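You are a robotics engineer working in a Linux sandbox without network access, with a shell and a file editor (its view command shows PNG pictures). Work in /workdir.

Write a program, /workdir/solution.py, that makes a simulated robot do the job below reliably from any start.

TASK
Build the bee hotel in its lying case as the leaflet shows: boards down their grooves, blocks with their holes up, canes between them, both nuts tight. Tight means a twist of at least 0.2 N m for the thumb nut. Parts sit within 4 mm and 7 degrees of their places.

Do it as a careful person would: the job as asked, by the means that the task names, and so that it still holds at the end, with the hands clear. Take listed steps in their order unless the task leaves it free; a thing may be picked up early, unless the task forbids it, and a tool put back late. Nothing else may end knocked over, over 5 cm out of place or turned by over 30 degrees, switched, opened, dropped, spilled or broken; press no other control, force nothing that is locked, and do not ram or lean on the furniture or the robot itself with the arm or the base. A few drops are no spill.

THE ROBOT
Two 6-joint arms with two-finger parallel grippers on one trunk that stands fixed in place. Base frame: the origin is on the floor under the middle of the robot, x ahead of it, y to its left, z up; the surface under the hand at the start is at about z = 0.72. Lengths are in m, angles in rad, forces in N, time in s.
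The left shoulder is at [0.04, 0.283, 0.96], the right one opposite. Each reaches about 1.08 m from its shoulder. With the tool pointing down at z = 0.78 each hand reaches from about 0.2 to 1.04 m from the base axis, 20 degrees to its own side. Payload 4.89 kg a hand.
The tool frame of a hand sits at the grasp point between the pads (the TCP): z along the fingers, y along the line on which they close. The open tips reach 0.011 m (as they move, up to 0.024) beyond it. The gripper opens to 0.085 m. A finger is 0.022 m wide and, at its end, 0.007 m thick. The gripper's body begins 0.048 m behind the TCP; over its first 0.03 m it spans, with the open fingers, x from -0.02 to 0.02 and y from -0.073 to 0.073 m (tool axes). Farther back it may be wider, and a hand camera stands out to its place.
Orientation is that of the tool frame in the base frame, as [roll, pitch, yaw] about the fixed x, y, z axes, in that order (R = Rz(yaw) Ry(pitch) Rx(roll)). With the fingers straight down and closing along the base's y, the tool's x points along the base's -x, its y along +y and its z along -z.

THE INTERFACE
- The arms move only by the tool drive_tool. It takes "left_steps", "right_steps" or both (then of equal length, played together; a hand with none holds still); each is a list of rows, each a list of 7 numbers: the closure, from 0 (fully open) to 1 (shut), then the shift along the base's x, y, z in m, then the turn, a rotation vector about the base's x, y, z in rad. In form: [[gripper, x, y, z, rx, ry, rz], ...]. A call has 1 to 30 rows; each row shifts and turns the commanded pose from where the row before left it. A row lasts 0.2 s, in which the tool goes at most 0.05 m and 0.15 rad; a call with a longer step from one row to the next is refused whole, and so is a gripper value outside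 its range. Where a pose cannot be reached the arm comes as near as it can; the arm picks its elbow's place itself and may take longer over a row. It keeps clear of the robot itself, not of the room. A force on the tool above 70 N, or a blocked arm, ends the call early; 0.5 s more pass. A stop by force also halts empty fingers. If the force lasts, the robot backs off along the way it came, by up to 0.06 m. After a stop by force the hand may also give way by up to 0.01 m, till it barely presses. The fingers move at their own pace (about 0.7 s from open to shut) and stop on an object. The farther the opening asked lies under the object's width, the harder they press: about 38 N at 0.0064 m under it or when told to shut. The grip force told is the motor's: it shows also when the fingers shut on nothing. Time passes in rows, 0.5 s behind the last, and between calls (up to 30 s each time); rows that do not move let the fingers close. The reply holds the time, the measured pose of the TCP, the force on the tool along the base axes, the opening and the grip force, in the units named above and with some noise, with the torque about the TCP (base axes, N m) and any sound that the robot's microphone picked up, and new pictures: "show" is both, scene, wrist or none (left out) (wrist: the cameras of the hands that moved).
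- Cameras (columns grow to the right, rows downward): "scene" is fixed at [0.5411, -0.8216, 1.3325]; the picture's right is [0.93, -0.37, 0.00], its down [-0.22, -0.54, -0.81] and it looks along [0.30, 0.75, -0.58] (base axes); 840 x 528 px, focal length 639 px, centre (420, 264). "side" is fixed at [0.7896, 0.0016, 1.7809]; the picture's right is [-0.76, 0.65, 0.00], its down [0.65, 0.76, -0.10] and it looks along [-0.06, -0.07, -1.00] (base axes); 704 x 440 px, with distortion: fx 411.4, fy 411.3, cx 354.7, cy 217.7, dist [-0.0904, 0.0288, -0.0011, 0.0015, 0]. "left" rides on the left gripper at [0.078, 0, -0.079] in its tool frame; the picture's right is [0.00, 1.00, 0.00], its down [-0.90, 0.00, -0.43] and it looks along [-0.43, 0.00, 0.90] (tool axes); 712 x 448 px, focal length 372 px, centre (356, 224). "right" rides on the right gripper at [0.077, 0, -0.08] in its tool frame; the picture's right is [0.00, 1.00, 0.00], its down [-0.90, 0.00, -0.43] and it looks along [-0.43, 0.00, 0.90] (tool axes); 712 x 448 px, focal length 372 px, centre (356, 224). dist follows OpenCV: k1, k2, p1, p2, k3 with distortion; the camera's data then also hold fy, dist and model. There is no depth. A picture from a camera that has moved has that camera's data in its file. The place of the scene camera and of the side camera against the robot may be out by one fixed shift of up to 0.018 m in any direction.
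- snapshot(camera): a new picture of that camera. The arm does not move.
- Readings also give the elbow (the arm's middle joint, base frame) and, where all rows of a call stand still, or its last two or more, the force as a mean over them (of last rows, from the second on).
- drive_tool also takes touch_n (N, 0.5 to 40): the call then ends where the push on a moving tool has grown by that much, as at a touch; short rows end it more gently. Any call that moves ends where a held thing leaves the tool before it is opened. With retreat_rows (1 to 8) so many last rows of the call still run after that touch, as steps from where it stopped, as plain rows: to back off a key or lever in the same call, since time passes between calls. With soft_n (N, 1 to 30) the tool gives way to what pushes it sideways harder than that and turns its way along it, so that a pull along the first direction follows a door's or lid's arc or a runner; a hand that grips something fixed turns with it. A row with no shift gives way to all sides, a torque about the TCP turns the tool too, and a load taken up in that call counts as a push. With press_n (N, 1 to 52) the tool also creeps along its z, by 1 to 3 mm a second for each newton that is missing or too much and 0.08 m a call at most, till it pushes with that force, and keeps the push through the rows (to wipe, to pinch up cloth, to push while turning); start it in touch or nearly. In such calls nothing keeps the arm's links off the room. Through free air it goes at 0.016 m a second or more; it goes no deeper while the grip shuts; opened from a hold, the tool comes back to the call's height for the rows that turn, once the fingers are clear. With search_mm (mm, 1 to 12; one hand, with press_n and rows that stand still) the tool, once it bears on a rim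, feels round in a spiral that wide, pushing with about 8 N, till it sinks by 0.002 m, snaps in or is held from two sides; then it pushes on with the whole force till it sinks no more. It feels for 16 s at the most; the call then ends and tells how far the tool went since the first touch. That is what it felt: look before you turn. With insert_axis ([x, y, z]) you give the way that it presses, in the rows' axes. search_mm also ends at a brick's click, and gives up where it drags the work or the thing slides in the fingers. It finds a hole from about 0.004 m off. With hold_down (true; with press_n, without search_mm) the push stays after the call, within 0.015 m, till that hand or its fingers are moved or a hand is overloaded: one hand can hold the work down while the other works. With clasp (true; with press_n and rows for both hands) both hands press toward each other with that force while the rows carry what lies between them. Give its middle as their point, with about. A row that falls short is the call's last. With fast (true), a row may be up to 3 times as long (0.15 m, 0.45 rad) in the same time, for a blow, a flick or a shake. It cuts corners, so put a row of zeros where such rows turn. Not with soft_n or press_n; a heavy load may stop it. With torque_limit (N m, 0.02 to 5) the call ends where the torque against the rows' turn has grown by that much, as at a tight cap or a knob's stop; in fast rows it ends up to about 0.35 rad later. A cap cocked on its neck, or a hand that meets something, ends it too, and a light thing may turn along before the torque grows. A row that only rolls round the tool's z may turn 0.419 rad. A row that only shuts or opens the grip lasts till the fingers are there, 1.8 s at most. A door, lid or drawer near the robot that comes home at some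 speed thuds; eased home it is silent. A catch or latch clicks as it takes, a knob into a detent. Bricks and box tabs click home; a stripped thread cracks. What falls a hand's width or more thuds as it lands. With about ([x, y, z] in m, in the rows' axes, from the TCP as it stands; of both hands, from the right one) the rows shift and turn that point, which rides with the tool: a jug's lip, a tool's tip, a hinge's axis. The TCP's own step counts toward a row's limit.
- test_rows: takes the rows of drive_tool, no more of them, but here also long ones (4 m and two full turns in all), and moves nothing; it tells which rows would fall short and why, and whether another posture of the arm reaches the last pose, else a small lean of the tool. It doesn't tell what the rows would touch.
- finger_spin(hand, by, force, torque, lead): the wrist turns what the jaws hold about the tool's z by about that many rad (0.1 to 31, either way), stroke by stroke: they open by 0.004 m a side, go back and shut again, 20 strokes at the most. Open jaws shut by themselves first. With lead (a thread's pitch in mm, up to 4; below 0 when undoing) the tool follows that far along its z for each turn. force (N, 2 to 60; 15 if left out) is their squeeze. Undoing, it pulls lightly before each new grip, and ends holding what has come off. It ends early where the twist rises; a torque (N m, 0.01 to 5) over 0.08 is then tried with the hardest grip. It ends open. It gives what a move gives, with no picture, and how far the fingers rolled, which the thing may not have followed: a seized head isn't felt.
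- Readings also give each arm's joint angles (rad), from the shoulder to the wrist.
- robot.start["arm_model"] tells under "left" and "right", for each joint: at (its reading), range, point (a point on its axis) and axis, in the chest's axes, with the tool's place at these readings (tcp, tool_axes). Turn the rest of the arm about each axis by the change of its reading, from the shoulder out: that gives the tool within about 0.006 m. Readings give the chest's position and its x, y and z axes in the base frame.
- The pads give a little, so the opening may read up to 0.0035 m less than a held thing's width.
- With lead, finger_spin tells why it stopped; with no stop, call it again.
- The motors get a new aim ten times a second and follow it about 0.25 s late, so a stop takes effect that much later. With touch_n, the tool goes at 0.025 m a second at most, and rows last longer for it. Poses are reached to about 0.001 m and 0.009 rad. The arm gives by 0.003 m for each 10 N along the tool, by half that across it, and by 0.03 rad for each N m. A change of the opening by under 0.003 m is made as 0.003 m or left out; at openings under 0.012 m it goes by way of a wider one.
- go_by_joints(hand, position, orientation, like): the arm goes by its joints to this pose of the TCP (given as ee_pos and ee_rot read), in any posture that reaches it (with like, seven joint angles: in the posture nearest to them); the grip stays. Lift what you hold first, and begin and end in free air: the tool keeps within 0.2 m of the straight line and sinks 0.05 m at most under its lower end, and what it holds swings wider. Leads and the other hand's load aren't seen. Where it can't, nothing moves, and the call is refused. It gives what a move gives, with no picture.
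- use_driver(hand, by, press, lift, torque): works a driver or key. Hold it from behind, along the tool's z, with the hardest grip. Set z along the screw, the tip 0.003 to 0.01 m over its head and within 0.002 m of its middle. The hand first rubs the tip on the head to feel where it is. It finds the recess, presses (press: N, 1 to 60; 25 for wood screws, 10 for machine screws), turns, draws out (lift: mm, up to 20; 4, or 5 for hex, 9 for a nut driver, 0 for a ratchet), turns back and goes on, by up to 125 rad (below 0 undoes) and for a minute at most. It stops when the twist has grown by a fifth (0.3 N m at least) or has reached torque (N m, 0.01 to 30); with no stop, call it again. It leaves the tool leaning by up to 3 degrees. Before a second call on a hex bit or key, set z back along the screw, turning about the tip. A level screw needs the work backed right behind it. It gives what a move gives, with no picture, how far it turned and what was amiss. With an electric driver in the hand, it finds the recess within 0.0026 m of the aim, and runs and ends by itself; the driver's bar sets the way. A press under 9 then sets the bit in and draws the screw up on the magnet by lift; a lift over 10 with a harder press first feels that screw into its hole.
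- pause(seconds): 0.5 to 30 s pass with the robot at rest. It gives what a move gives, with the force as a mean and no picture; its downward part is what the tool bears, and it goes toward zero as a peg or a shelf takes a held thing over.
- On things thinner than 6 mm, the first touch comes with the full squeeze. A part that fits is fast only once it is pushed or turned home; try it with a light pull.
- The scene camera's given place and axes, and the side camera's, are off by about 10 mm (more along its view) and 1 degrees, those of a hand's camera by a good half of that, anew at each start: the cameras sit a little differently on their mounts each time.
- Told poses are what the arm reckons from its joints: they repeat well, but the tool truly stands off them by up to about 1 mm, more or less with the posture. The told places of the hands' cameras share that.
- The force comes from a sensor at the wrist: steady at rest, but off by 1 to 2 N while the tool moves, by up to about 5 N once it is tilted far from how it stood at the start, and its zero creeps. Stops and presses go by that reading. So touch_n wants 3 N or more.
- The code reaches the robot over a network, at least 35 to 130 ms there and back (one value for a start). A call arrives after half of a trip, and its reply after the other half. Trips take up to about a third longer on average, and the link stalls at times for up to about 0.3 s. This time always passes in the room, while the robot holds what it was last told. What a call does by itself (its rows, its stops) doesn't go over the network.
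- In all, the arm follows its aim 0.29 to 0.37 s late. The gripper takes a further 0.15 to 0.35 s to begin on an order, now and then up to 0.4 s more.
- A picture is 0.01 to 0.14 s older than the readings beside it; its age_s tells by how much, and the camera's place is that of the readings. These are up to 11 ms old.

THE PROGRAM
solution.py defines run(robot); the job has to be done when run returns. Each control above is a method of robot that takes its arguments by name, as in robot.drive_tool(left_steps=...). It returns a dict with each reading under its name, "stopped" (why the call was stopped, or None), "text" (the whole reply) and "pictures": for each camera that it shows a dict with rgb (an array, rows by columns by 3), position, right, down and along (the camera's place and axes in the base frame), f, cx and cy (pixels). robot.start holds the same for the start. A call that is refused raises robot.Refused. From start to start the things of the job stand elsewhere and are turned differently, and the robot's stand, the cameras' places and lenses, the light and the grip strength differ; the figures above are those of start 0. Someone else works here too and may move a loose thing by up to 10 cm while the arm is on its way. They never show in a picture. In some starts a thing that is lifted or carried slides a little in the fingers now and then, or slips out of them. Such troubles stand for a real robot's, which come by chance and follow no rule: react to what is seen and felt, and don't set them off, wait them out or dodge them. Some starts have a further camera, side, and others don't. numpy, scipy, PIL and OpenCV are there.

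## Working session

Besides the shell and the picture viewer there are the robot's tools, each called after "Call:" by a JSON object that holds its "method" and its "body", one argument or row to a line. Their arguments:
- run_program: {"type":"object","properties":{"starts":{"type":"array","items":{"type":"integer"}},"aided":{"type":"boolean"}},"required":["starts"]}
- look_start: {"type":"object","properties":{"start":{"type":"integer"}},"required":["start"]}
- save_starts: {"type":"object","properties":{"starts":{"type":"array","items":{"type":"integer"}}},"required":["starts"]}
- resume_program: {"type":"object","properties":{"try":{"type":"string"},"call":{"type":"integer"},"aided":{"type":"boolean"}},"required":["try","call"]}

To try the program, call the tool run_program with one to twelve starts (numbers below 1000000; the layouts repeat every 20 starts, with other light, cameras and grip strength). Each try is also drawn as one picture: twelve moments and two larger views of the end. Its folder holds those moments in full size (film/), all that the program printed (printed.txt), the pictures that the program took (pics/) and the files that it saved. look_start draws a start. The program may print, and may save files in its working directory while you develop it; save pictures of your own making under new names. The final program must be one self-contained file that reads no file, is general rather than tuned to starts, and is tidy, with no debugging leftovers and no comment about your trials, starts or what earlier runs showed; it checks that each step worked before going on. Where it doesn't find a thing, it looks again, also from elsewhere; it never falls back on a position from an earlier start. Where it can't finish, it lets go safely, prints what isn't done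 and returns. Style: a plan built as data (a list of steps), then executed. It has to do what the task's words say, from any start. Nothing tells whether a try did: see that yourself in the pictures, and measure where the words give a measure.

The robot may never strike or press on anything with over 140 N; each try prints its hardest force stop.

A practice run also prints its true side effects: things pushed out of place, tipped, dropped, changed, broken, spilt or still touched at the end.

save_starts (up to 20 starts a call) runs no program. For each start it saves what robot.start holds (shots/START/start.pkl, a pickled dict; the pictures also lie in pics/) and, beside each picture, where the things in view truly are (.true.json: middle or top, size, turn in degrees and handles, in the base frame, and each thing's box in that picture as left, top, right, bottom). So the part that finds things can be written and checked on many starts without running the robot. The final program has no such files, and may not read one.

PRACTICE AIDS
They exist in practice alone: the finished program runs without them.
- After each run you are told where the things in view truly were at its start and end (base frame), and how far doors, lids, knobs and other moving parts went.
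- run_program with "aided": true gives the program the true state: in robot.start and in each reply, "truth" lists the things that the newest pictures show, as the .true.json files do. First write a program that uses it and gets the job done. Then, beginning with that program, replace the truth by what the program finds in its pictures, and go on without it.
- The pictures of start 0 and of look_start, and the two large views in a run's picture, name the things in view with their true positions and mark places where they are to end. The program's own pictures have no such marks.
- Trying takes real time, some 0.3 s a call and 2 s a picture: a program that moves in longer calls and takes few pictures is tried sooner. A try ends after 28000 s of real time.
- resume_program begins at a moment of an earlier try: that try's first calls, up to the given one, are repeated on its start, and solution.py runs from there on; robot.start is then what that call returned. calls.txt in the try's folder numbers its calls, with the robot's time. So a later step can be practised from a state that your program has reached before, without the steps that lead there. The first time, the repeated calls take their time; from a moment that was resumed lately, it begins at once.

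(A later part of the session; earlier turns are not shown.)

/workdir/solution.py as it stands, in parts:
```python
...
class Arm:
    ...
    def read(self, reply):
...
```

View /workdir/view/a.png

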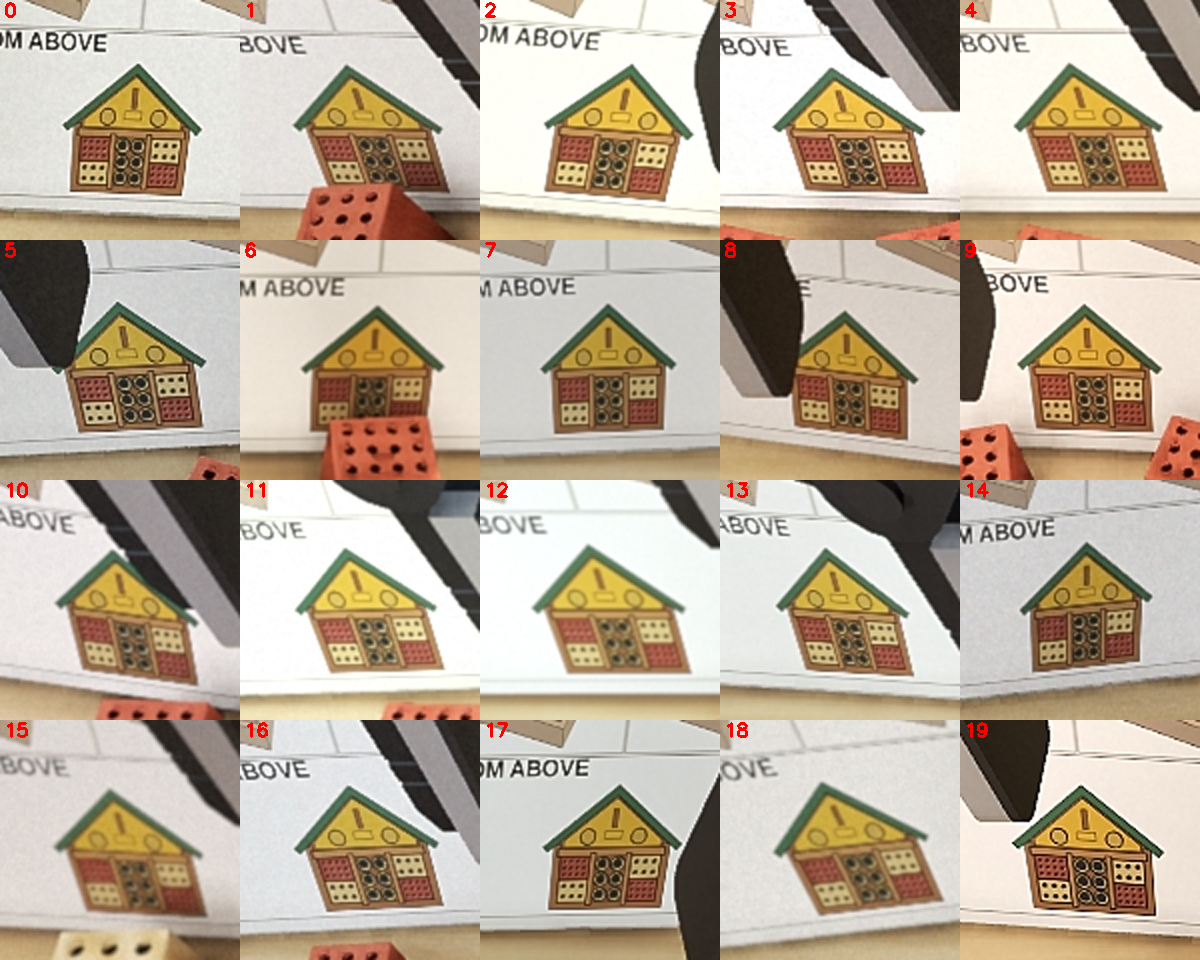

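```bash
cd /workdir && awk 'length>120 {print FILENAME": "FNR}' src/*.py; wc -l src/*.py; cat dev/mk.sh; dev/mk.sh; python -m pyflakes solution.py 2>&1 | head; python -c "import ast;ast.parse(open('solution.py').read());print('ok')"
```

```text
   72 src/00_head.py
  117 src/10_shape.py
  226 src/15_parts.py
  158 src/20_vision.py
  119 src/25_match.py
  126 src/40_arm.py
   86 src/45_grips.py
  239 src/50_bench.py
  158 src/55_choice.py
  473 src/60_build.py
   64 src/90_plan.py
 1838 total
#!/bin/bash
# mk.sh extra...: concatenates the sources (and extra dev files) into solution.py
cd /workdir; cat src/*.py "$@" > solution.py; python3 -m py_compile solution.py
python3.13: No module named pyflakes
ok
```

```bash
cd /workdir && cat src/00_head.py src/10_shape.py src/15_parts.py
```

```text
"""Builds the bee hotel in its lying case, in the order of the leaflet.

The hand cameras are calibrated on the case, and every thing is found by fitting its edges to their pictures.
Each part is taken after a close look, measured in the hand, lowered into its place by feel and then checked.
PLAN, at the end of the file, lists the steps.
"""
from collections import namedtuple
from functools import lru_cache, partial

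import cv2
import numpy as np
from scipy.spatial.transform import Rotation

MM = 0.001
TABLE = 0.72                      # height of the table top
OPEN = 0.0853                     # widest opening of the fingers
UP = np.array([0.0, 0.0, 1.0])


# ------------------------------------------------------------------------------------------------
# Poses, as 4 x 4 matrices
# ------------------------------------------------------------------------------------------------
def turn(rotation_vector):
    return cv2.Rodrigues(np.asarray(rotation_vector, float))[0]


def frame(rotation=np.eye(3), position=(0, 0, 0)):
    pose = np.eye(4)
    pose[:3, :3], pose[:3, 3] = rotation, position
    return pose


def twist(x):
    return frame(turn(x[3:6]), x[:3])


def flat(x, y, yaw=0.0, z=0.0):
    return frame(turn([0, 0, yaw]), [x, y, z])


def inverse(pose):
    return frame(pose[:3, :3].T, -pose[:3, :3].T @ pose[:3, 3])


def apply(pose, points):
    return np.asarray(points) @ pose[:3, :3].T + pose[:3, 3]


def shifted(pose, shift):
    return frame(pose[:3, :3], pose[:3, 3] + shift)


def raised(pose, height):
    return shifted(pose, height * UP)


def heading(pose):
    return np.arctan2(pose[1, 0], pose[0, 0])


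def rotation_between(start, end):
    return Rotation.from_matrix(end[:3, :3] @ start[:3, :3].T).as_rotvec()


def unit(vector):
    return np.asarray(vector, float) / (np.linalg.norm(vector) + 1e-12)


def wrap(angle):
    return (angle + np.pi) % (2 * np.pi) - np.pi


# ------------------------------------------------------------------------------------------------
# Shapes
# ------------------------------------------------------------------------------------------------
class Shape:
    """Convex solids, which hide and block, and the edges that show in a picture. Sizes are in mm."""

    def __init__(self, spacing=2.5):
        self.spacing = spacing
        self.points, self.tangents = np.zeros((2, 0, 3))
        self.solids, self.barrels = [], []

    @property
    def length(self):
        return max(len(self.points), 1)

    def add(self, points, tangents):
        self.points = np.r_[self.points, np.asarray(points) * MM]
        self.tangents = np.r_[self.tangents, np.broadcast_to(tangents, np.shape(points))]

    def line(self, start, end, count=None):
        start, end = np.array(start, float), np.array(end, float)
        count = count or max(2, round(np.linalg.norm(end - start) / self.spacing))
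        self.add(start + (end - start) * np.linspace(0, 1, count + 2)[1:-1, None], unit(end - start))

    def path(self, corners, z, closed=False):
        for start, end in zip(corners, [*corners[1:], corners[0]] if closed else corners[1:]):
            self.line((*start, z), (*end, z))

    def circle(self, x, y, z, radius, count=None):
        angles = np.linspace(0, 2 * np.pi, count or max(8, round(2 * np.pi * radius / self.spacing)), False)
        cos, sin, zero = np.cos(angles), np.sin(angles), 0 * angles
        self.add(np.c_[x + radius * cos, y + radius * sin, z + zero], np.c_[-sin, cos, zero])

    def prism(self, corners, low, high):
        """A solid over a convex polygon, kept as the planes of its faces and as its corners."""
        corners = np.array(corners, float) * MM
        normals = (np.roll(corners, -1, 0) - corners)[:, ::-1] * [1, -1]
        normals *= np.sign(((corners - corners.mean(0)) * normals).sum(1, keepdims=True))
        normals /= np.linalg.norm(normals, axis=1, keepdims=True)
        self.solids.append((np.r_[np.c_[normals, np.zeros(len(normals))], [UP, -UP]],
                            np.r_[(normals * corners).sum(1), high * MM, -low * MM],
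                            np.array([(*corner, z * MM) for corner in corners for z in (low, high)])))

    def box(self, x0, x1, y0, y1, low, high):
        self.prism([(x0, y0), (x1, y0), (x1, y1), (x0, y1)], low, high)

    def cylinder(self, x, y, radius, low, high, flanks=True):
        angles = np.linspace(0, 2 * np.pi, 12, False)
        self.prism(np.c_[x + radius * np.cos(angles), y + radius * np.sin(angles)], low, high)
        if flanks:
            self.barrels.append((np.array([x, y]) * MM, radius * MM, np.arange(low + 3, high - 1, 4.0) * MM))

    def outline(self, eye):
        """All edge points with their directions, the flanks of cylinders as seen from `eye`."""
        points, tangents = [self.points], [self.tangents]
        for axis, radius, heights in self.barrels:
            offset = eye[:2] - axis
            if np.linalg.norm(offset) > 1.5 * radius:
                for side in (-1, 1):
                    angle = np.arctan2(offset[1], offset[0]) + side * np.arccos(radius / np.linalg.norm(offset))
                    flank = axis + radius * np.array([np.cos(angle), np.sin(angle)])
                    points.append(np.c_[np.tile(flank, (len(heights), 1)), heights])
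                    tangents.append(np.tile(UP, (len(heights), 1)))
        return np.concatenate(points), np.concatenate(tangents)

    def hides(self, points, eye):
        hidden = np.zeros(len(points), bool)
        for normals, levels, _ in self.solids:
            outside = points @ normals.T - levels + 0.15 * MM
            rate = (eye - points) @ normals.T
            crossing = -outside / np.where(np.abs(rate) < 1e-9, 1e-9, rate)
            enter = np.where(rate <= -1e-9, crossing, 0).max(1)
            leave = np.where(rate > -1e-9, crossing, 1).min(1)
            hidden |= np.maximum(enter, 0) < leave
        return hidden

    def distance(self, points):
        """About how far each point is outside the shape; below zero inside it."""
        return np.min([(points @ normals.T - levels).max(1) for normals, levels, _ in self.solids], 0)


class Turned(Shape):
    """A shape at a pose."""

    def __init__(self, base, pose):
        super().__init__()
        self.base, self.pose, spin = base, pose, pose[:3, :3].T
        self.points, self.tangents = apply(pose, base.points), base.tangents @ spin
        self.solids = [(normals @ spin, levels + normals @ spin @ pose[:3, 3], apply(pose, corners))
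                       for normals, levels, corners in base.solids]

    def outline(self, eye):
        points, tangents = self.base.outline(apply(inverse(self.pose), eye))
        return apply(self.pose, points), tangents @ self.pose[:3, :3].T


def rectangle(length, width):
    return [(x * length / 2, y * width / 2) for x, y in ((-1, -1), (1, -1), (1, 1), (-1, 1))]


def tip_reach(gap):
    """How far the finger tips stand beyond the TCP at this opening."""
    return 0.0238 - 0.0572 + np.sqrt(0.0572 ** 2 - (gap / 2 - 0.006) ** 2)


@lru_cache(None)
def finger_shape(gap):
    """The fingers in the tool frame, a little oversized, for what they hide."""
    shape, half, tip = Shape(), gap / 2 / MM, tip_reach(gap) / MM
    for side in (-1, 1):
        shape.box(-12, 12, side * half, side * (half + 9), tip - 40, tip + 1.5)
        shape.box(-13, 13, side * (half + 3), side * (half + 16), tip - 40, tip - 4)
        shape.box(-17, 17, side * (half + 1), side * (half + 33), tip - 56, tip - 35)
        shape.box(-22, 22, side * (0.8 * half + 2), side * 80, tip - 95, tip - 50)
    return shape


# ------------------------------------------------------------------------------------------------
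# The kit. Each shape stands on z = 0; the case has its bottom wall's inner face at y = 0.
# ------------------------------------------------------------------------------------------------
FLOOR, WALL, ROOF, POST, STUD = 8.0, 58.0, 65.0, 50.2, 68.5     # heights in the case, mm
ROOF_HALF = [(0, 190.2), (115.25, 95.35), (107.75, 86.25), (0, 175.7)]
TIMBER_HOLES = [(x, y) for x in (-15, 0, 15) for y in (-9, 9)]
CLAY_HOLES = [(x, y) for x in (-16.5, -5.5, 5.5, 16.5) for y in (-11, 0, 11)]


def mirrored(corners, side):
    return [(side * x, y) for x, y in corners]


def ring(radius, count=12):
    return [(radius * np.cos(angle), radius * np.sin(angle)) for angle in np.linspace(0, 2 * np.pi, count, False)]


def case_shape():
    shape = Shape()
    shape.path([(-96.9, 90), (-96.9, -11.8), (96.9, -11.8), (96.9, 90)], WALL)
    shape.path([(-25.6, 0), (25.6, 0)], WALL)
    shape.box(-97, 97, -12, -5, 0, WALL)
    shape.box(-25.5, 25.5, -12, 0, 0, WALL)
    shape.prism([(-85, 0), (85, 0), (85, 100), (0, 175), (-85, 100)], 0, FLOOR)
    shape.circle(0, 162.1, POST + 0.2, 6.1)
    shape.cylinder(0, 162, 5.8, 0, POST, False)
    for side in (-1, 1):
        shape.path(mirrored([(25.6, 0), (25.6, -5), (34.4, -5), (34.4, 0), (85, 0), (85, 78.55), (90, 78.55),
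                             (90, 91.5), (85, 91.5), (85, 99.6)], side), WALL)
        shape.path(mirrored(ROOF_HALF, side), ROOF)
        shape.prism(mirrored(ROOF_HALF, side), 0, ROOF)
        for x, y in mirrored([(25.6, 0), (34.4, 0), (85, 78.55), (85, 91.5)], side):
            shape.line((x, y, WALL - 30), (x, y, WALL), 6)
        for x0, x1, y0, y1 in (90, 97, -12, 97), (85, 97, 0, 78.5), (85, 90, 91.5, 99.6), (34.5, 97, -12, 0):
            shape.box(side * x0, side * x1, y0, y1, 0, WALL)
        shape.circle(side * 42, 110.05, POST + 0.2, 7)
        shape.circle(side * 42, 110.05, STUD, 2.1)
        shape.cylinder(side * 42, 110, 6.5, 0, POST, False)
        shape.cylinder(side * 42, 110, 2.3, POST, STUD - 0.5, False)
    return shape


def board_shape(length, thickness, grooves=()):
    shape, corners = Shape(), rectangle(length, thickness)
    near = -thickness / 2
    notches = [corner for x in grooves for corner in
               ((x - 4.45, near), (x - 4.45, near + 5), (x + 4.45, near + 5), (x + 4.45, near))]
    shape.path([corners[0], *notches, *corners[1:]], 49.8, True)
    for side in (-1, 1):
        shape.line((side * length / 2, near, 49.8), (side * length / 2, -near, 49.8), round(length / 7))
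        shape.line((side * length / 2, near, 0), (side * length / 2, -near, 0), 10)
        shape.line((-length / 2, side * near, 0), (length / 2, side * near, 0), round(length / 4))
    for start, end in zip(notches, notches[1:]):
        if abs(start[0] - end[0]) < 10:
            shape.line((*start, 49.8), (*end, 49.8), 6)
    for x, y in [*corners, *(corner for corner in notches if corner[1] == near)]:
        shape.line((x, y, 15), (x, y, 49), 8)
    shape.box(-length / 2, length / 2, near + 5, -near, 0, 49.8)
    ends = [corners[0][0], *(x for x, y in notches if y == near), corners[1][0]]
    for x0, x1 in zip(ends[::2], ends[1::2]):
        shape.box(x0, x1, near, -near, 0, 49.8)
    return shape


def rack_shape():
    """The rack, in the frame of the shelf that stands in it."""
    shape = Shape()
    shape.box(-105, 105, -61, 14, -5, 9)
    return shape


def block_shape(holes, radius):
    shape = Shape()
    shape.path(rectangle(49.5, 38.2), 63.4, True)
    shape.path(rectangle(48.8, 37.4), 0, True)
    for x, y in rectangle(49.0, 37.6):
        shape.line((x, y, 2), (x, y, 62), 14)
    for x, y in holes:
        shape.circle(x, y, 64.2, radius)
    shape.prism(rectangle(49.0, 37.6), 0, 63.5)
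    return shape


def cane_shape():
    shape = Shape(2.0)
    shape.circle(0, 0, 66.2, 7.7)
    shape.circle(0, 0, 65.5, 11.7)
    shape.circle(0, 0, 0, 12.3)
    shape.cylinder(0, 0, 12.45, 0, 65.5)
    return shape


def gable_shape():
    shape, corners = Shape(), [(0, 61.2), (81.1, -5.9), (81.1, -16.6), (-81.1, -16.6), (-81.1, -5.9)]
    lug = [(14, -4), (14, 8), (-14, 8), (-14, -4)]
    shape.path(corners, 8.2, True)
    shape.path([(3.75, 14.2), (3.75, 43.8), (-3.75, 43.8), (-3.75, 14.2)], 8.2, True)
    shape.path(lug, 25.7, True)
    for side in (-1, 1):
        shape.circle(side * 42, 0, 8.2, 3.5, 16)
    shape.prism(corners, 0, 8)
    shape.prism(lug, 8, 25.6)
    return shape


def nut_shape():
    shape = Shape()
    for z, radius in (24, 12.15), (22.6, 13), (13.6, 13):
        shape.circle(0, 0, z, radius, 36)
    for z in 2.35, 0:
        shape.circle(0, 0, z, 8.4, 24)
    shape.cylinder(0, 0, 13, 13.6, 22.6)
    for radius, low, high in (12.15, 22.6, 23.9), (5.5, 2.35, 13.6), (8.4, 0, 2.35):
        shape.cylinder(0, 0, radius, low, high, False)
    return shape


class Kind:
    """A kind of thing. Its upper face, at `level`, has `tone` at the points `face` and is dark at `holes`.

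    `period` is the turn after which it looks the same (0 if it is round), `feet` how high it may stand,
    and `gloss` how far its tone goes either way with the light. `contour` are the edges to look for
    first, and `doubts` the shifts and turns by which they may mislead.
    """

    def __init__(self, name, shape, level, tone, face, holes=(), period=2 * np.pi, feet=(0,), gloss=(0, 0, 1e-6)):
        self.name, self.shape, self.period, self.part = name, shape, period, self
        self.level, self.feet = level * MM, np.multiply(feet, MM)
        self.tone, self.gloss = np.array(tone), np.array(gloss)
        self.face, self.holes = (np.array([(x, y, level) for x, y in points]).reshape(-1, 3) * MM
                                 for points in (face, holes))
        self.corners = np.concatenate([solid[2] for solid in shape.solids])
        self.height, self.radius = self.corners[:, 2].max(), np.linalg.norm(self.corners[:, :2], axis=1).max()
        top = np.abs(shape.points[:, 2] - self.level) < 1 * MM
        self.contour, self.doubts = (shape.points[top], shape.tangents[top]), [np.eye(4)]

    def likeness(self, tones):
        shine = np.clip((tones - self.tone) @ self.gloss / (self.gloss @ self.gloss), -1, 1)
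        spread = np.array([0.07, 0.11, 0.35]) + 0.2 * np.abs(self.tone)
        return np.exp(-0.5 * (((tones - self.tone - shine[..., None] * self.gloss) / spread) ** 2).sum(-1))


class Toppled(Kind):
    """A part that lies on another face than its foot.

    The quarter turn that brings its x upright makes it the kind `better`, whose frame is at `to_better`.
    """

    def __init__(self, how, better, yaw, period, face=None, holes=(), girth=None, tone=None, feet=(0,), slope=0):
        rotation, part = turn([0, np.radians(90 - slope), 0]) @ turn([0, 0, yaw]), better.part
        corners = better.corners @ rotation.T
        self.better, self.size = better, np.ptp(corners, axis=0) / MM
        self.to_better = frame(rotation, self.size * [-0.5, -0.5, 0] * MM - corners.min(0))
        length, width, height = self.size
        face = face or [(x * length, y * width) for x in (-0.4, -0.25, 0, 0.25, 0.4) for y in (-0.2, 0.2)]
        super().__init__(f"{part.name} {how}", Turned(better.shape, self.to_better), height, tone or part.tone,
                         face, holes, period, feet, part.gloss)
        self.part = part
        if girth:         # what is round shows its outline at half its height
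            contour = Shape()
            contour.path(girth, height / 2, True)
            self.contour = contour.points, contour.tangents
            self.doubts = ([flat(x * MM, 0, yaw) for x in (-9, -4.5, 0, 4.5, 9) for yaw in (0, np.pi)]
                           if length > 2 * width else [flat(0, 0, yaw) for yaw in np.arange(0, 6.28, np.pi / 8)])


def toppled_block(block):
    on_side = Toppled("on its side", block, np.pi / 2, 2 * np.pi)
    return [on_side, Toppled("on its narrow side", block, 0, 2 * np.pi),
            Toppled("upside down", on_side, 0, np.pi, list(block.holes[:, 1::-1] / MM))]


def toppled_board(board, yaws):
    on_end = Toppled("on end", board, 0, board.period)
    lying = [Toppled("lying flat", on_end, yaw, np.pi, feet=(0, 14)) for yaw in yaws]
    for kind in lying:        # one edge may rest on the rack
        kind.doubts += [twist(np.array([0, 0, 8 * MM, slope, 0, 0])) for slope in (-0.34, 0.34)]
    return [on_end, *lying]


def toppled_nut(nut):
    face = [(x, y) for x in (1, 4, 7) for y in (-4, 0, 4)]
    half = [(12, 13), (0, 13), (0, 5.5), (-9.6, 5.5), (-12, 8.4)]
    girth = half + [(x, -y) for x, y in half[::-1]]
    on_rim = Toppled("on its rim", nut, 0, 2 * np.pi, face, girth=girth)
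    return [on_rim, Toppled("on its side", nut, 0, 2 * np.pi, face, girth=girth, slope=19),
            Toppled("upside down", on_rim, 0, 0, ring(5.7), [(0, 0)], tone=(0.0, 0.4, -0.05))]


CASE = Kind("case", case_shape(), ROOF, (-0.44, 0.0, -0.28),
            [(side * 111.5 * k, 183 - 92 * k) for side in (-1, 1) for k in np.linspace(0.05, 0.95, 16)])
SHELF = Kind("shelf", board_shape(177.6, 11.9, (-30, 30)), 49.8, (0.05, 0.1, 0.0),
             [(x, 2) for x in range(-84, 85, 8)], feet=(5, 0))
DIVIDER = Kind("divider", board_shape(87.5, 8.0), 49.8, (0.05, 0.1, 0.0),
               [(x, 0) for x in range(-40, 41, 5)], period=np.pi, feet=(5, 0))
TIMBER = Kind("timber block", block_shape(TIMBER_HOLES, 3.6), 63.8, (-0.02, 0.0, 0.1),
              [(x, y) for x in (-21, -7.5, 7.5, 21) for y in (-14, 0, 14)], TIMBER_HOLES, np.pi)
CLAY = Kind("clay block", block_shape(CLAY_HOLES, 2.7), 63.8, (0.48, 0.03, -0.4),
            [(x, y) for x in (-21, -11, 0, 11, 21) for y in (-5.5, 5.5)], CLAY_HOLES, np.pi)
CANE = Kind("cane", cane_shape(), 66, (-0.03, 0.13, 0.05), ring(10), ring(3, 6), 0)
GABLE = Kind("gable", gable_shape(), 8.2, (0.0, 0.52, -0.1),
             [(side * x, y) for side in (-1, 1) for x, y in ((65, -8), (52, 6), (28, -10), (28, 20), (12, 38))],
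             [(0, y) for y in (24, 29, 34)])
NUT = Kind("nut", nut_shape(), 23.8, (0.08, 0.58, -0.34), ring(8) + ring(3, 4), period=0, gloss=(0.15, 0.26, -0.4))
RACK = Kind("rack", rack_shape(), 9, (0.0, 0.0, 0.0), [])
COUNTS = {CLAY: 2, TIMBER: 2, CANE: 6, GABLE: 1, NUT: 2, SHELF: 1, DIVIDER: 2}
TOPPLED = [*toppled_block(TIMBER), *toppled_block(CLAY), *toppled_nut(NUT),
           *toppled_board(DIVIDER, [np.pi / 2]), *toppled_board(SHELF, [np.pi / 2, -np.pi / 2]),
           Toppled("on its side", CANE, 0, np.pi, girth=rectangle(67, 26), tone=(-0.03, 0.17, 0.05))]


class Thing:
    """A thing of some kind and where it was last seen."""

    def __init__(self, kind, pose, quality=0.0):
        self.kind, self.pose, self.quality = kind, pose, quality

    @property
    def solid(self):
        return self.kind.shape, self.pose

    @property
    def position(self):
        return self.pose[:3, 3]
```

```bash
cd /workdir && cat src/20_vision.py src/25_match.py src/40_arm.py
```

```text
# ------------------------------------------------------------------------------------------------
# Pictures and the fitting of shapes to them
# ------------------------------------------------------------------------------------------------
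def told_pose(picture):
    u, _, v = np.linalg.svd(np.c_[picture["right"], picture["down"], picture["along"]])
    return frame(u @ v, picture["position"])


class Camera:
    """What is learnt about a hand camera: how far it sits off its told place, and the table's tone in it."""

    def __init__(self):
        self.mount, self.table_tone, self.to_tool = np.zeros(6), np.zeros(3, np.float32), np.eye(4)
        self.centred = False


class View:
    """One picture of a hand camera. Its tones are red over green, green over blue and brightness, as logs."""

    def __init__(self, picture, camera, gap):
        self.f = picture["f"]
        self.centre = np.array([picture["cx"], picture["cy"]]) - 0.5
        self.told = told_pose(picture)
        self.camera, self.tool, self.gap = camera, self.told @ camera.to_tool, gap
        red, green, blue = cv2.split(np.log(np.asarray(picture["rgb"], np.float32)[..., :3] + 20))
        self.tones = cv2.GaussianBlur(cv2.merge([red - green, green - blue, (red + green + blue) / 3]), (0, 0), 0.7)

    def pose(self, mount=None):
        return self.told @ twist(self.camera.mount if mount is None else mount)

    def project(self, points, camera=None):
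        camera = self.pose() if camera is None else camera
        local = (points - camera[:3, 3]) @ camera[:3, :3]
        return local[..., :2] / np.maximum(local[..., 2:], 1e-3) * self.f + self.centre

    def on_level(self, pixels, z):
        """Where the rays of these pixels meet the level z."""
        camera = self.pose()
        rays = (np.asarray(pixels, float) - self.centre) / self.f
        rays = rays @ camera[:3, :2].T + camera[:3, 2]
        return camera[:3, 3] + rays * (z - camera[2, 3]) / np.minimum(rays[..., 2:], -1e-3)

    def inside(self, pixels, border=3):
        height, width = self.tones.shape[:2]
        return ((pixels >= border) & (pixels < [width - border, height - border])).all(-1)

    def clear(self):
        """1 where the picture isn't taken up by the fingers, else 0."""
        mask = np.ones(self.tones.shape[:2], np.float32)
        eye = self.pose()
        for _, _, corners in finger_shape(round(self.gap, 3)).solids:
            corners = apply(self.tool, corners)
            if ((corners - eye[:3, 3]) @ eye[:3, 2]).min() > 0.005:
                cv2.fillConvexPoly(mask, cv2.convexHull(self.project(corners).astype(np.int32)), 0)
        return mask

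    def sees(self, points, things):
        """Which points are in the picture and hidden neither by the things nor by the fingers."""
        eye = self.pose()[:3, 3]
        seen = self.inside(self.project(points))
        for shape, pose in [*things, (finger_shape(round(self.gap, 3)), self.tool)]:
            if seen.any():
                back = inverse(pose)
                seen[seen] = ~shape.hides(apply(back, points[seen]), apply(back, eye))
        return seen

    def tones_at(self, pixels):
        """The tones at these pixels, against that of the table."""
        return sample(self.tones, pixels) - self.camera.table_tone


def sample(image, pixels):
    flat = pixels.reshape(-1, pixels.shape[-2], 2).astype(np.float32)
    values = cv2.remap(image, flat[..., 0], flat[..., 1], cv2.INTER_LINEAR, borderMode=cv2.BORDER_REPLICATE)
    return values.reshape(pixels.shape[:-1] + image.shape[2:])


class Edges:
    """The edges found in a picture near those that a shape would show at a pose."""

    def __init__(self, view, shape, pose, others, reach):
        points, tangents = shape.outline(apply(inverse(pose), view.pose()[:3, 3]))
        world = apply(pose, points)
        seen = view.sees(world, [(shape, pose), *others])
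        self.view, self.points, self.share = view, points[seen], seen.sum() / shape.length
        pixels = view.project(world[seen])
        along = view.project(world[seen] + 1e-4 * tangents[seen] @ pose[:3, :3].T) - pixels
        along /= np.linalg.norm(along, axis=1, keepdims=True) + 1e-9
        self.normals = along[:, ::-1] * [1, -1]
        self.strength, self.offsets, self.targets = np.zeros((3, len(pixels)))
        if not len(pixels):
            return
        steps = np.arange(-reach - 1, reach + 1.01, 0.5)
        across = pixels[:, None] + steps[:, None] * self.normals[:, None]
        profile = sum(sample(view.tones, across + k * along[:, None]) for k in (-1.2, 0, 1.2)) / 3
        slope = np.linalg.norm(profile[:, 2:] - profile[:, :-2], axis=2)
        before, middle, after = slope[:, :-2], slope[:, 1:-1], slope[:, 2:]
        peaks = np.where((middle >= before) & (middle > after), middle, 0)
        best = (np.sqrt(peaks) * np.exp(-0.5 * (steps[2:-2] / reach) ** 2)).argmax(1)
        at = np.arange(len(best)), best
        shift = 0.25 * (before[at] - after[at]) / np.minimum(before[at] - 2 * middle[at] + after[at], -1e-6)
        self.offsets = steps[2:-2][best] + np.clip(shift, -0.25, 0.25)
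        self.targets = (pixels * self.normals).sum(1) + self.offsets
        self.strength = np.clip((peaks[at] - 0.009) / 0.035, 0, 1)

    def misfit(self, pose, mount=None):
        pixels = self.view.project(apply(pose, self.points), self.view.pose(mount))
        return (pixels * self.normals).sum(1) - self.targets

    def support(self):
        """The share of the visible outline that lies on an edge of the picture."""
        if len(self.points) < 12:
            return 0.0
        return float(np.mean(self.strength * np.exp(-0.5 * (self.offsets / 1.0) ** 2)))


def robust_solve(misfit, x, weights, spread, scale):
    """Least squares that disregards outliers; `spread` is how far each unknown may be from zero."""
    x, spread = np.array(x, float), np.asarray(spread, float)
    for _ in range(3):
        residual = misfit(x)
        jacobian = np.stack([(misfit(x + 1e-5 * e) - residual) / 1e-5 for e in np.eye(len(x))], 1)
        weighted = jacobian.T * weights / (1 + (residual / scale) ** 2) ** 2
        normal = weighted @ jacobian + np.diag(spread ** -2.0)
        x -= np.linalg.solve(normal, weighted @ residual + x / spread ** 2)
    return x


def on_table(pose, x):
    """A pose shifted by x[0], x[1] and turned about the vertical by x[2]."""
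    return frame(turn([0, 0, x[2]]) @ pose[:3, :3], pose[:3, 3] + [x[0], x[1], 0])


def freely(pose, x):
    return pose @ twist(x)


def fit(shape, pose, views, others=(), reaches=(6, 4, 2.5, 1.5), vary=on_table, spread=(0.02, 0.02, 0.5)):
    """Moves a shape onto the edges of the pictures. Returns its pose, its support and the share seen."""
    x = np.zeros(len(spread))
    for reach in reaches:
        found = [Edges(view, shape, vary(pose, x), others, reach) for view in views]
        weights = np.concatenate([edges.strength for edges in found])
        if len(weights) < 12:
            return pose, 0.0, 0.0
        x = robust_solve(lambda y: np.concatenate([edges.misfit(vary(pose, y)) for edges in found]),
                         x, weights, spread, 0.6 * reach)
    found = [Edges(view, shape, vary(pose, x), others, 2) for view in views]
    shares = np.array([edges.share for edges in found])
    support = np.dot([edges.support() for edges in found], shares) / max(shares.sum(), 1e-6)
    return vary(pose, x), support, shares.max()


def best_fit(shape, poses, *how, **options):
    """The best supported of the fits that begin at these poses."""
    return max((fit(shape, pose, *how, **options) for pose in poses), key=lambda result: result[1])


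def quality_of(thing):
    return thing.quality


def darkness(tones):
    return np.clip((-tones[..., 2] - 0.4) / 0.4, 0, 1)


class TopView:
    """A picture redrawn as seen from above at one height, with the direction of its edges."""

    def __init__(self, view, z, step, centre=None, radius=0.0):
        height, width = view.tones.shape[:2]
        corners = view.on_level([(0, 0), (width, 0), (0, height), (width, height)], z)[:, :2]
        if centre is None:
            centre, radius = view.pose()[:2, 3], 0.42
        low = np.maximum(corners.min(0), np.array(centre[:2]) - radius)
        high = np.maximum(np.minimum(corners.max(0), np.array(centre[:2]) + radius), low + 4 * step)
        self.origin, self.step = low, step
        xs, ys = np.meshgrid(np.arange(low[0], high[0], step), np.arange(low[1], high[1], step))
        pixels = view.project(np.dstack([xs, ys, np.full_like(xs, z)]))
        self.valid = (view.inside(pixels) * sample(view.clear(), pixels)).astype(np.float32)
        self.tones = view.tones_at(pixels)
        smooth = cv2.GaussianBlur(self.tones, (0, 0), 0.6)
        dx, dy = (cv2.Sobel(smooth, cv2.CV_32F, k, 1 - k) / 8 for k in (1, 0))
        cos, sin = (dx * dx - dy * dy).sum(2), 2 * (dx * dy).sum(2)
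        power = np.hypot(cos, sin) + 1e-9
        weight = np.clip((np.sqrt(power) - 0.007) / 0.03, 0, 1) * self.valid / power
        self.edges = [cos * weight, sin * weight]

    def mean_at(self, image, points, weights=1.0):
        """For each cell, the mean of the image over a pattern of points laid around that cell."""
        cells = np.round(points[:, :2] / self.step).astype(int)
        low = np.minimum(cells.min(0), 0)
        kernel = np.zeros((np.maximum(cells.max(0), 0) - low + 1)[::-1], np.float32)
        np.add.at(kernel, tuple((cells - low).T[::-1]), weights / len(points))
        return cv2.filter2D(image, -1, kernel, anchor=tuple(map(int, -low)), borderType=cv2.BORDER_CONSTANT)

    def matches(self, kind, yaws, least):
        """Peaks (score, x, y, yaw) where a kind's contour meets edges, with the right tones inside."""
        points, tangents = kind.contour
        likeness = (kind.likeness(self.tones) * self.valid).astype(np.float32)
        dark = darkness(self.tones) * self.valid
        if likeness.sum() * self.step ** 2 < 1e-4:
            return []
        best, best_yaw = np.zeros((2,) + likeness.shape, np.float32)
        for yaw in yaws:
            spin = turn([0, 0, yaw]).T
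            normal = 2 * (np.arctan2(tangents[:, 1], tangents[:, 0]) + yaw) + np.pi
            score = (self.mean_at(self.edges[0], points @ spin, np.cos(normal))
                     + self.mean_at(self.edges[1], points @ spin, np.sin(normal)))
            score *= self.mean_at(likeness, kind.face @ spin)
            if len(kind.holes):
                score *= self.mean_at(dark, kind.holes @ spin)
            best_yaw[score > best] = yaw
            best = np.maximum(best, score)
        rows, columns = np.nonzero((best > least) & (best >= cv2.dilate(best, np.ones((9, 9)))))
        return sorted(((best[r, c], *(self.origin + np.array([c, r]) * self.step), best_yaw[r, c])
                       for r, c in zip(rows, columns)), reverse=True)


def tone_match(kind, pose, view, others=()):
    """How well the picture has the tones of a kind's upper face at a pose, from 0 to 1."""
    match = 1.0
    for points, test in (kind.face, kind.likeness), (kind.holes, darkness):
        world = apply(pose, points + 0.5 * MM * UP)
        world = world[view.sees(world, [(kind.shape, pose), *others])]
        if len(world):
            match *= test(view.tones_at(view.project(world))).mean()
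    return match


def judge(kind, pose, views, others=(), **options):
    """Fits a thing to the pictures, starting at a pose. Its quality tells how sure it is that it is there."""
    pose, support, share = fit(kind.shape, pose, views, others, **options)
    tones = max(tone_match(kind, pose, view, others) for view in views)
    return Thing(kind, pose, support * min(1.0, tones / 0.5) * min(1.0, share / 0.4))


def is_table(tones):
    return np.abs(tones[..., :2]).max(-1) < 0.09


def stands_free(kind, pose, view, others):
    """Whether enough table shows round a nut or a toppled part for it not to be a drawing or a bit of another thing."""
    if kind is not NUT and kind not in TOPPLED:
        return True
    points = np.array([(x, y, 0) for margin in (0.012, 0.03) for x, y in ring(kind.radius + margin, 24)])
    points += [*pose[:2, 3], TABLE]
    points = points[view.sees(points, [(kind.shape, pose), *others])]
    return len(points) < 12 or is_table(view.tones_at(view.project(points))).mean() > 0.42


def agreed(kind, pose, views, others):
    """A thing fitted to pictures from several sides, with the mean quality of those in which it is in sight."""
    views = [view for view in views if view.sees(apply(pose, kind.face), others).mean() > 0.6]
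    if not views:
        return Thing(kind, pose, np.nan)
    poses = [fit(kind.shape, pose, views, others)[0]]
    if isinstance(kind, Toppled) and len(views) > 1:      # it may rest on something
        poses.append(fit(kind.shape, poses[0], views, others, vary=freely, spread=[0.01] * 3 + [0.1] * 3)[0])
    qualities = [np.mean([judge(kind, pose, [view], others, reaches=(3, 2, 1.5)).quality
                          * stands_free(kind, pose, view, others) for view in views]) - doubt
                 for pose, doubt in zip(poses, (0.0, 0.06))]
    return Thing(kind, poses[np.argmax(qualities)], max(qualities) - 0.1 * (len(views) == 1))


def spot(kind, view, centre=None, radius=0.0, others=(), foot=None):
    """The things of a kind that a picture seems to show, the surest first."""
    step, z = 0.0016 if kind.radius < 0.06 else 0.0026, TABLE + (kind.feet[0] if foot is None else foot)
    top = TopView(view, z + np.median(kind.contour[0][:, 2]), step, centre, radius + kind.radius)
    yaws = np.arange(0, kind.period, 1.8 * step / kind.radius) if kind.period else [0.0]
    poses = [flat(x, y, yaw, z) for _, x, y, yaw in top.matches(kind, yaws, 0.08)[:30]]
    poses = [pose for pose in poses if stands_free(kind, pose, view, others)][:4 if kind in TOPPLED else 10]
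    found = [max((judge(kind, pose @ doubt, [view], others) for doubt in kind.doubts), key=quality_of)
             for pose in poses]
    return sorted(found, key=quality_of, reverse=True)


# ------------------------------------------------------------------------------------------------
# The arms
# ------------------------------------------------------------------------------------------------
FINGERS_DOWN = np.diag([-1.0, 1.0, -1.0])     # the tool's axes with the camera toward the robot


def tool_pose(position, yaw=0.0, lean=(0, 0, 0)):
    return frame(turn(lean) @ turn([0, 0, yaw]) @ FINGERS_DOWN, position)


def lean_and_yaw(tool):
    axis = np.cross(-UP, tool[:3, 2])
    lean = unit(axis) * np.arctan2(np.linalg.norm(axis), -tool[2, 2])
    return lean, heading(turn(-lean) @ tool[:3, :3] @ FINGERS_DOWN)


class Arm:
    """One arm with its hand and camera. `pose` is the tool's measured pose; the next move counts from `aim`."""

    LINKS = (0.425, 0.3922)       # upper arm and forearm
    WRIST = (0.1333, 0.0997, 0.2422)   # sideways, outward and along the tool
    ROLL_LIMIT = 2.98

    def __init__(self, robot, name):
        self.robot, self.name = robot, name
        self.side = 1 if name == "left" else -1
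        self.root = np.array(robot.start["chest position"]) + robot.start["arm_model"][name]["point"][0]
        self.camera = Camera()
        self.opening = OPEN
        self.read(robot.start)
        self.camera.to_tool = inverse(told_pose(robot.start["pictures"][name])) @ self.pose

    def read(self, reply):
        self.aim = self.pose = frame(Rotation.from_euler("xyz", reply[self.name + "_ee_rot"]).as_matrix(),
                                     reply[self.name + "_ee_pos"])
        self.gap = reply[self.name + "_finger_gap"]
        self.squeeze = reply[self.name + "_grip_force"]
        self.force = np.array(reply[self.name + "_force"])
        self.torque = np.array(reply[self.name + "_wrist_torque"])
        self.stopped = reply["stopped"]
        self.text = reply["text"]

    def posture(self, tool):
        """For a pose of the tool: the reach left over, the last joint's angle and the forearm's end."""
        sideways, outward, along = self.WRIST
        wrist = tool[:3, 3] - along * tool[:3, 2] - self.root
        bearing = np.arctan2(wrist[1], wrist[0]) + self.side * np.arcsin(
            min(1.0, sideways / np.hypot(wrist[0], wrist[1])))
        left = np.array([-np.sin(bearing), np.cos(bearing), 0.0])
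        out = unit(np.cross(tool[:3, 2], left))
        end = wrist - outward * out + self.side * sideways * left
        roll = np.arctan2(np.cross(-out, tool[:3, 0]) @ -tool[:3, 2], -out @ tool[:3, 0])
        return sum(self.LINKS) - np.linalg.norm(end), roll, end + self.root

    def reaches(self, tool):
        spare, roll, _ = self.posture(tool)
        return spare > 0.006 and abs(roll) < self.ROLL_LIMIT

    def within_reach(self, tool):
        """The pose, drawn back toward the shoulder as far as the reach calls for."""
        spare, _, end = self.posture(tool)
        return shifted(tool, unit((end - self.root) * [1, 1, 0]) * 1.1 * min(0.0, spare - 0.007))

    def between(self, start, end, step, turn_step):
        """Poses from start to end; the hand rolls the way that its last joint allows."""
        (lean0, yaw0), (lean1, yaw1) = lean_and_yaw(start), lean_and_yaw(end)
        roll = self.posture(end)[1] - self.posture(start)[1]
        spin = roll + wrap(yaw1 - yaw0 - roll)
        count = int(np.ceil(max(np.linalg.norm(end[:3, 3] - start[:3, 3]) / step,
                                (abs(spin) + np.linalg.norm(lean1 - lean0)) / turn_step, 1e-3)))
        return [tool_pose(start[:3, 3] + k * (end[:3, 3] - start[:3, 3]), yaw0 + k * spin,
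                          lean0 + k * (lean1 - lean0)) for k in np.linspace(0, 1, count + 1)[1:]]

    def drive(self, poses, **options):
        """Takes the tool through these poses, one a row. Returns whether it went all the way."""
        closure = float(np.clip(1 - self.opening / OPEN, 0, 1))
        for first in range(0, len(poses), 30):
            way = [self.aim, *poses[first:first + 30]]
            rows = [[closure, *map(float, b[:3, 3] - a[:3, 3]), *map(float, rotation_between(a, b))]
                    for a, b in zip(way, way[1:])]
            self.read(self.robot.drive_tool(**{self.name + "_steps": rows}, **options))
            if self.stopped or "short" in self.text:
                return False
            if "press_n" not in options:
                self.aim = way[-1]
        return True

    def trim(self):
        """Lets the next move count from where the tool truly rests. Turns within the wrist's play are let be."""
        in_play = np.linalg.norm(rotation_between(self.aim, self.pose)) < 0.009
        rotation, ahead = (self.aim if in_play else self.pose)[:3, :3], np.array([0, 0, 0.05])
        self.aim = frame(rotation, apply(self.pose, ahead) - rotation @ ahead)

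    def move(self, *targets, step=0.04, rest=0, **options):
        poses = [self.aim]
        for target in targets:
            poses += self.between(poses[-1], target, step, 0.135)
        return self.drive(poses[1:] + [poses[-1]] * rest, **options)

    def set_fingers(self, opening):
        self.opening = opening
        self.drive([self.aim])

    def spin(self, angle, torque, pitch):
        """Turns what is between the fingers, following its thread. Returns whether it got tight."""
        self.read(self.robot.finger_spin(hand=self.name, by=float(angle), torque=torque, lead=pitch / MM))
        self.opening = self.gap
        return "torque asked for" in self.text

    def look(self):
        view = View(self.robot.snapshot(camera=self.name)["pictures"][self.name], self.camera, self.gap)
        self.pose = view.tool
        self.trim()
        return view

    def viewpoint(self, point, yaw, height, offset=(0.02, 0.0)):
        """A pose from which the camera sees the point, leaning as far as the reach calls for."""
        upright = tool_pose(point, yaw) @ frame(position=(-offset[0], -offset[1], -height))
        axis = unit(np.cross(-UP, np.array(point) - self.root))
        for angle in np.arange(0, 0.7, 0.03):
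            pose = frame(turn(angle * axis), point) @ frame(position=-np.array(point)) @ upright
            if self.posture(pose)[0] > 0.012:
                break
        return pose
```

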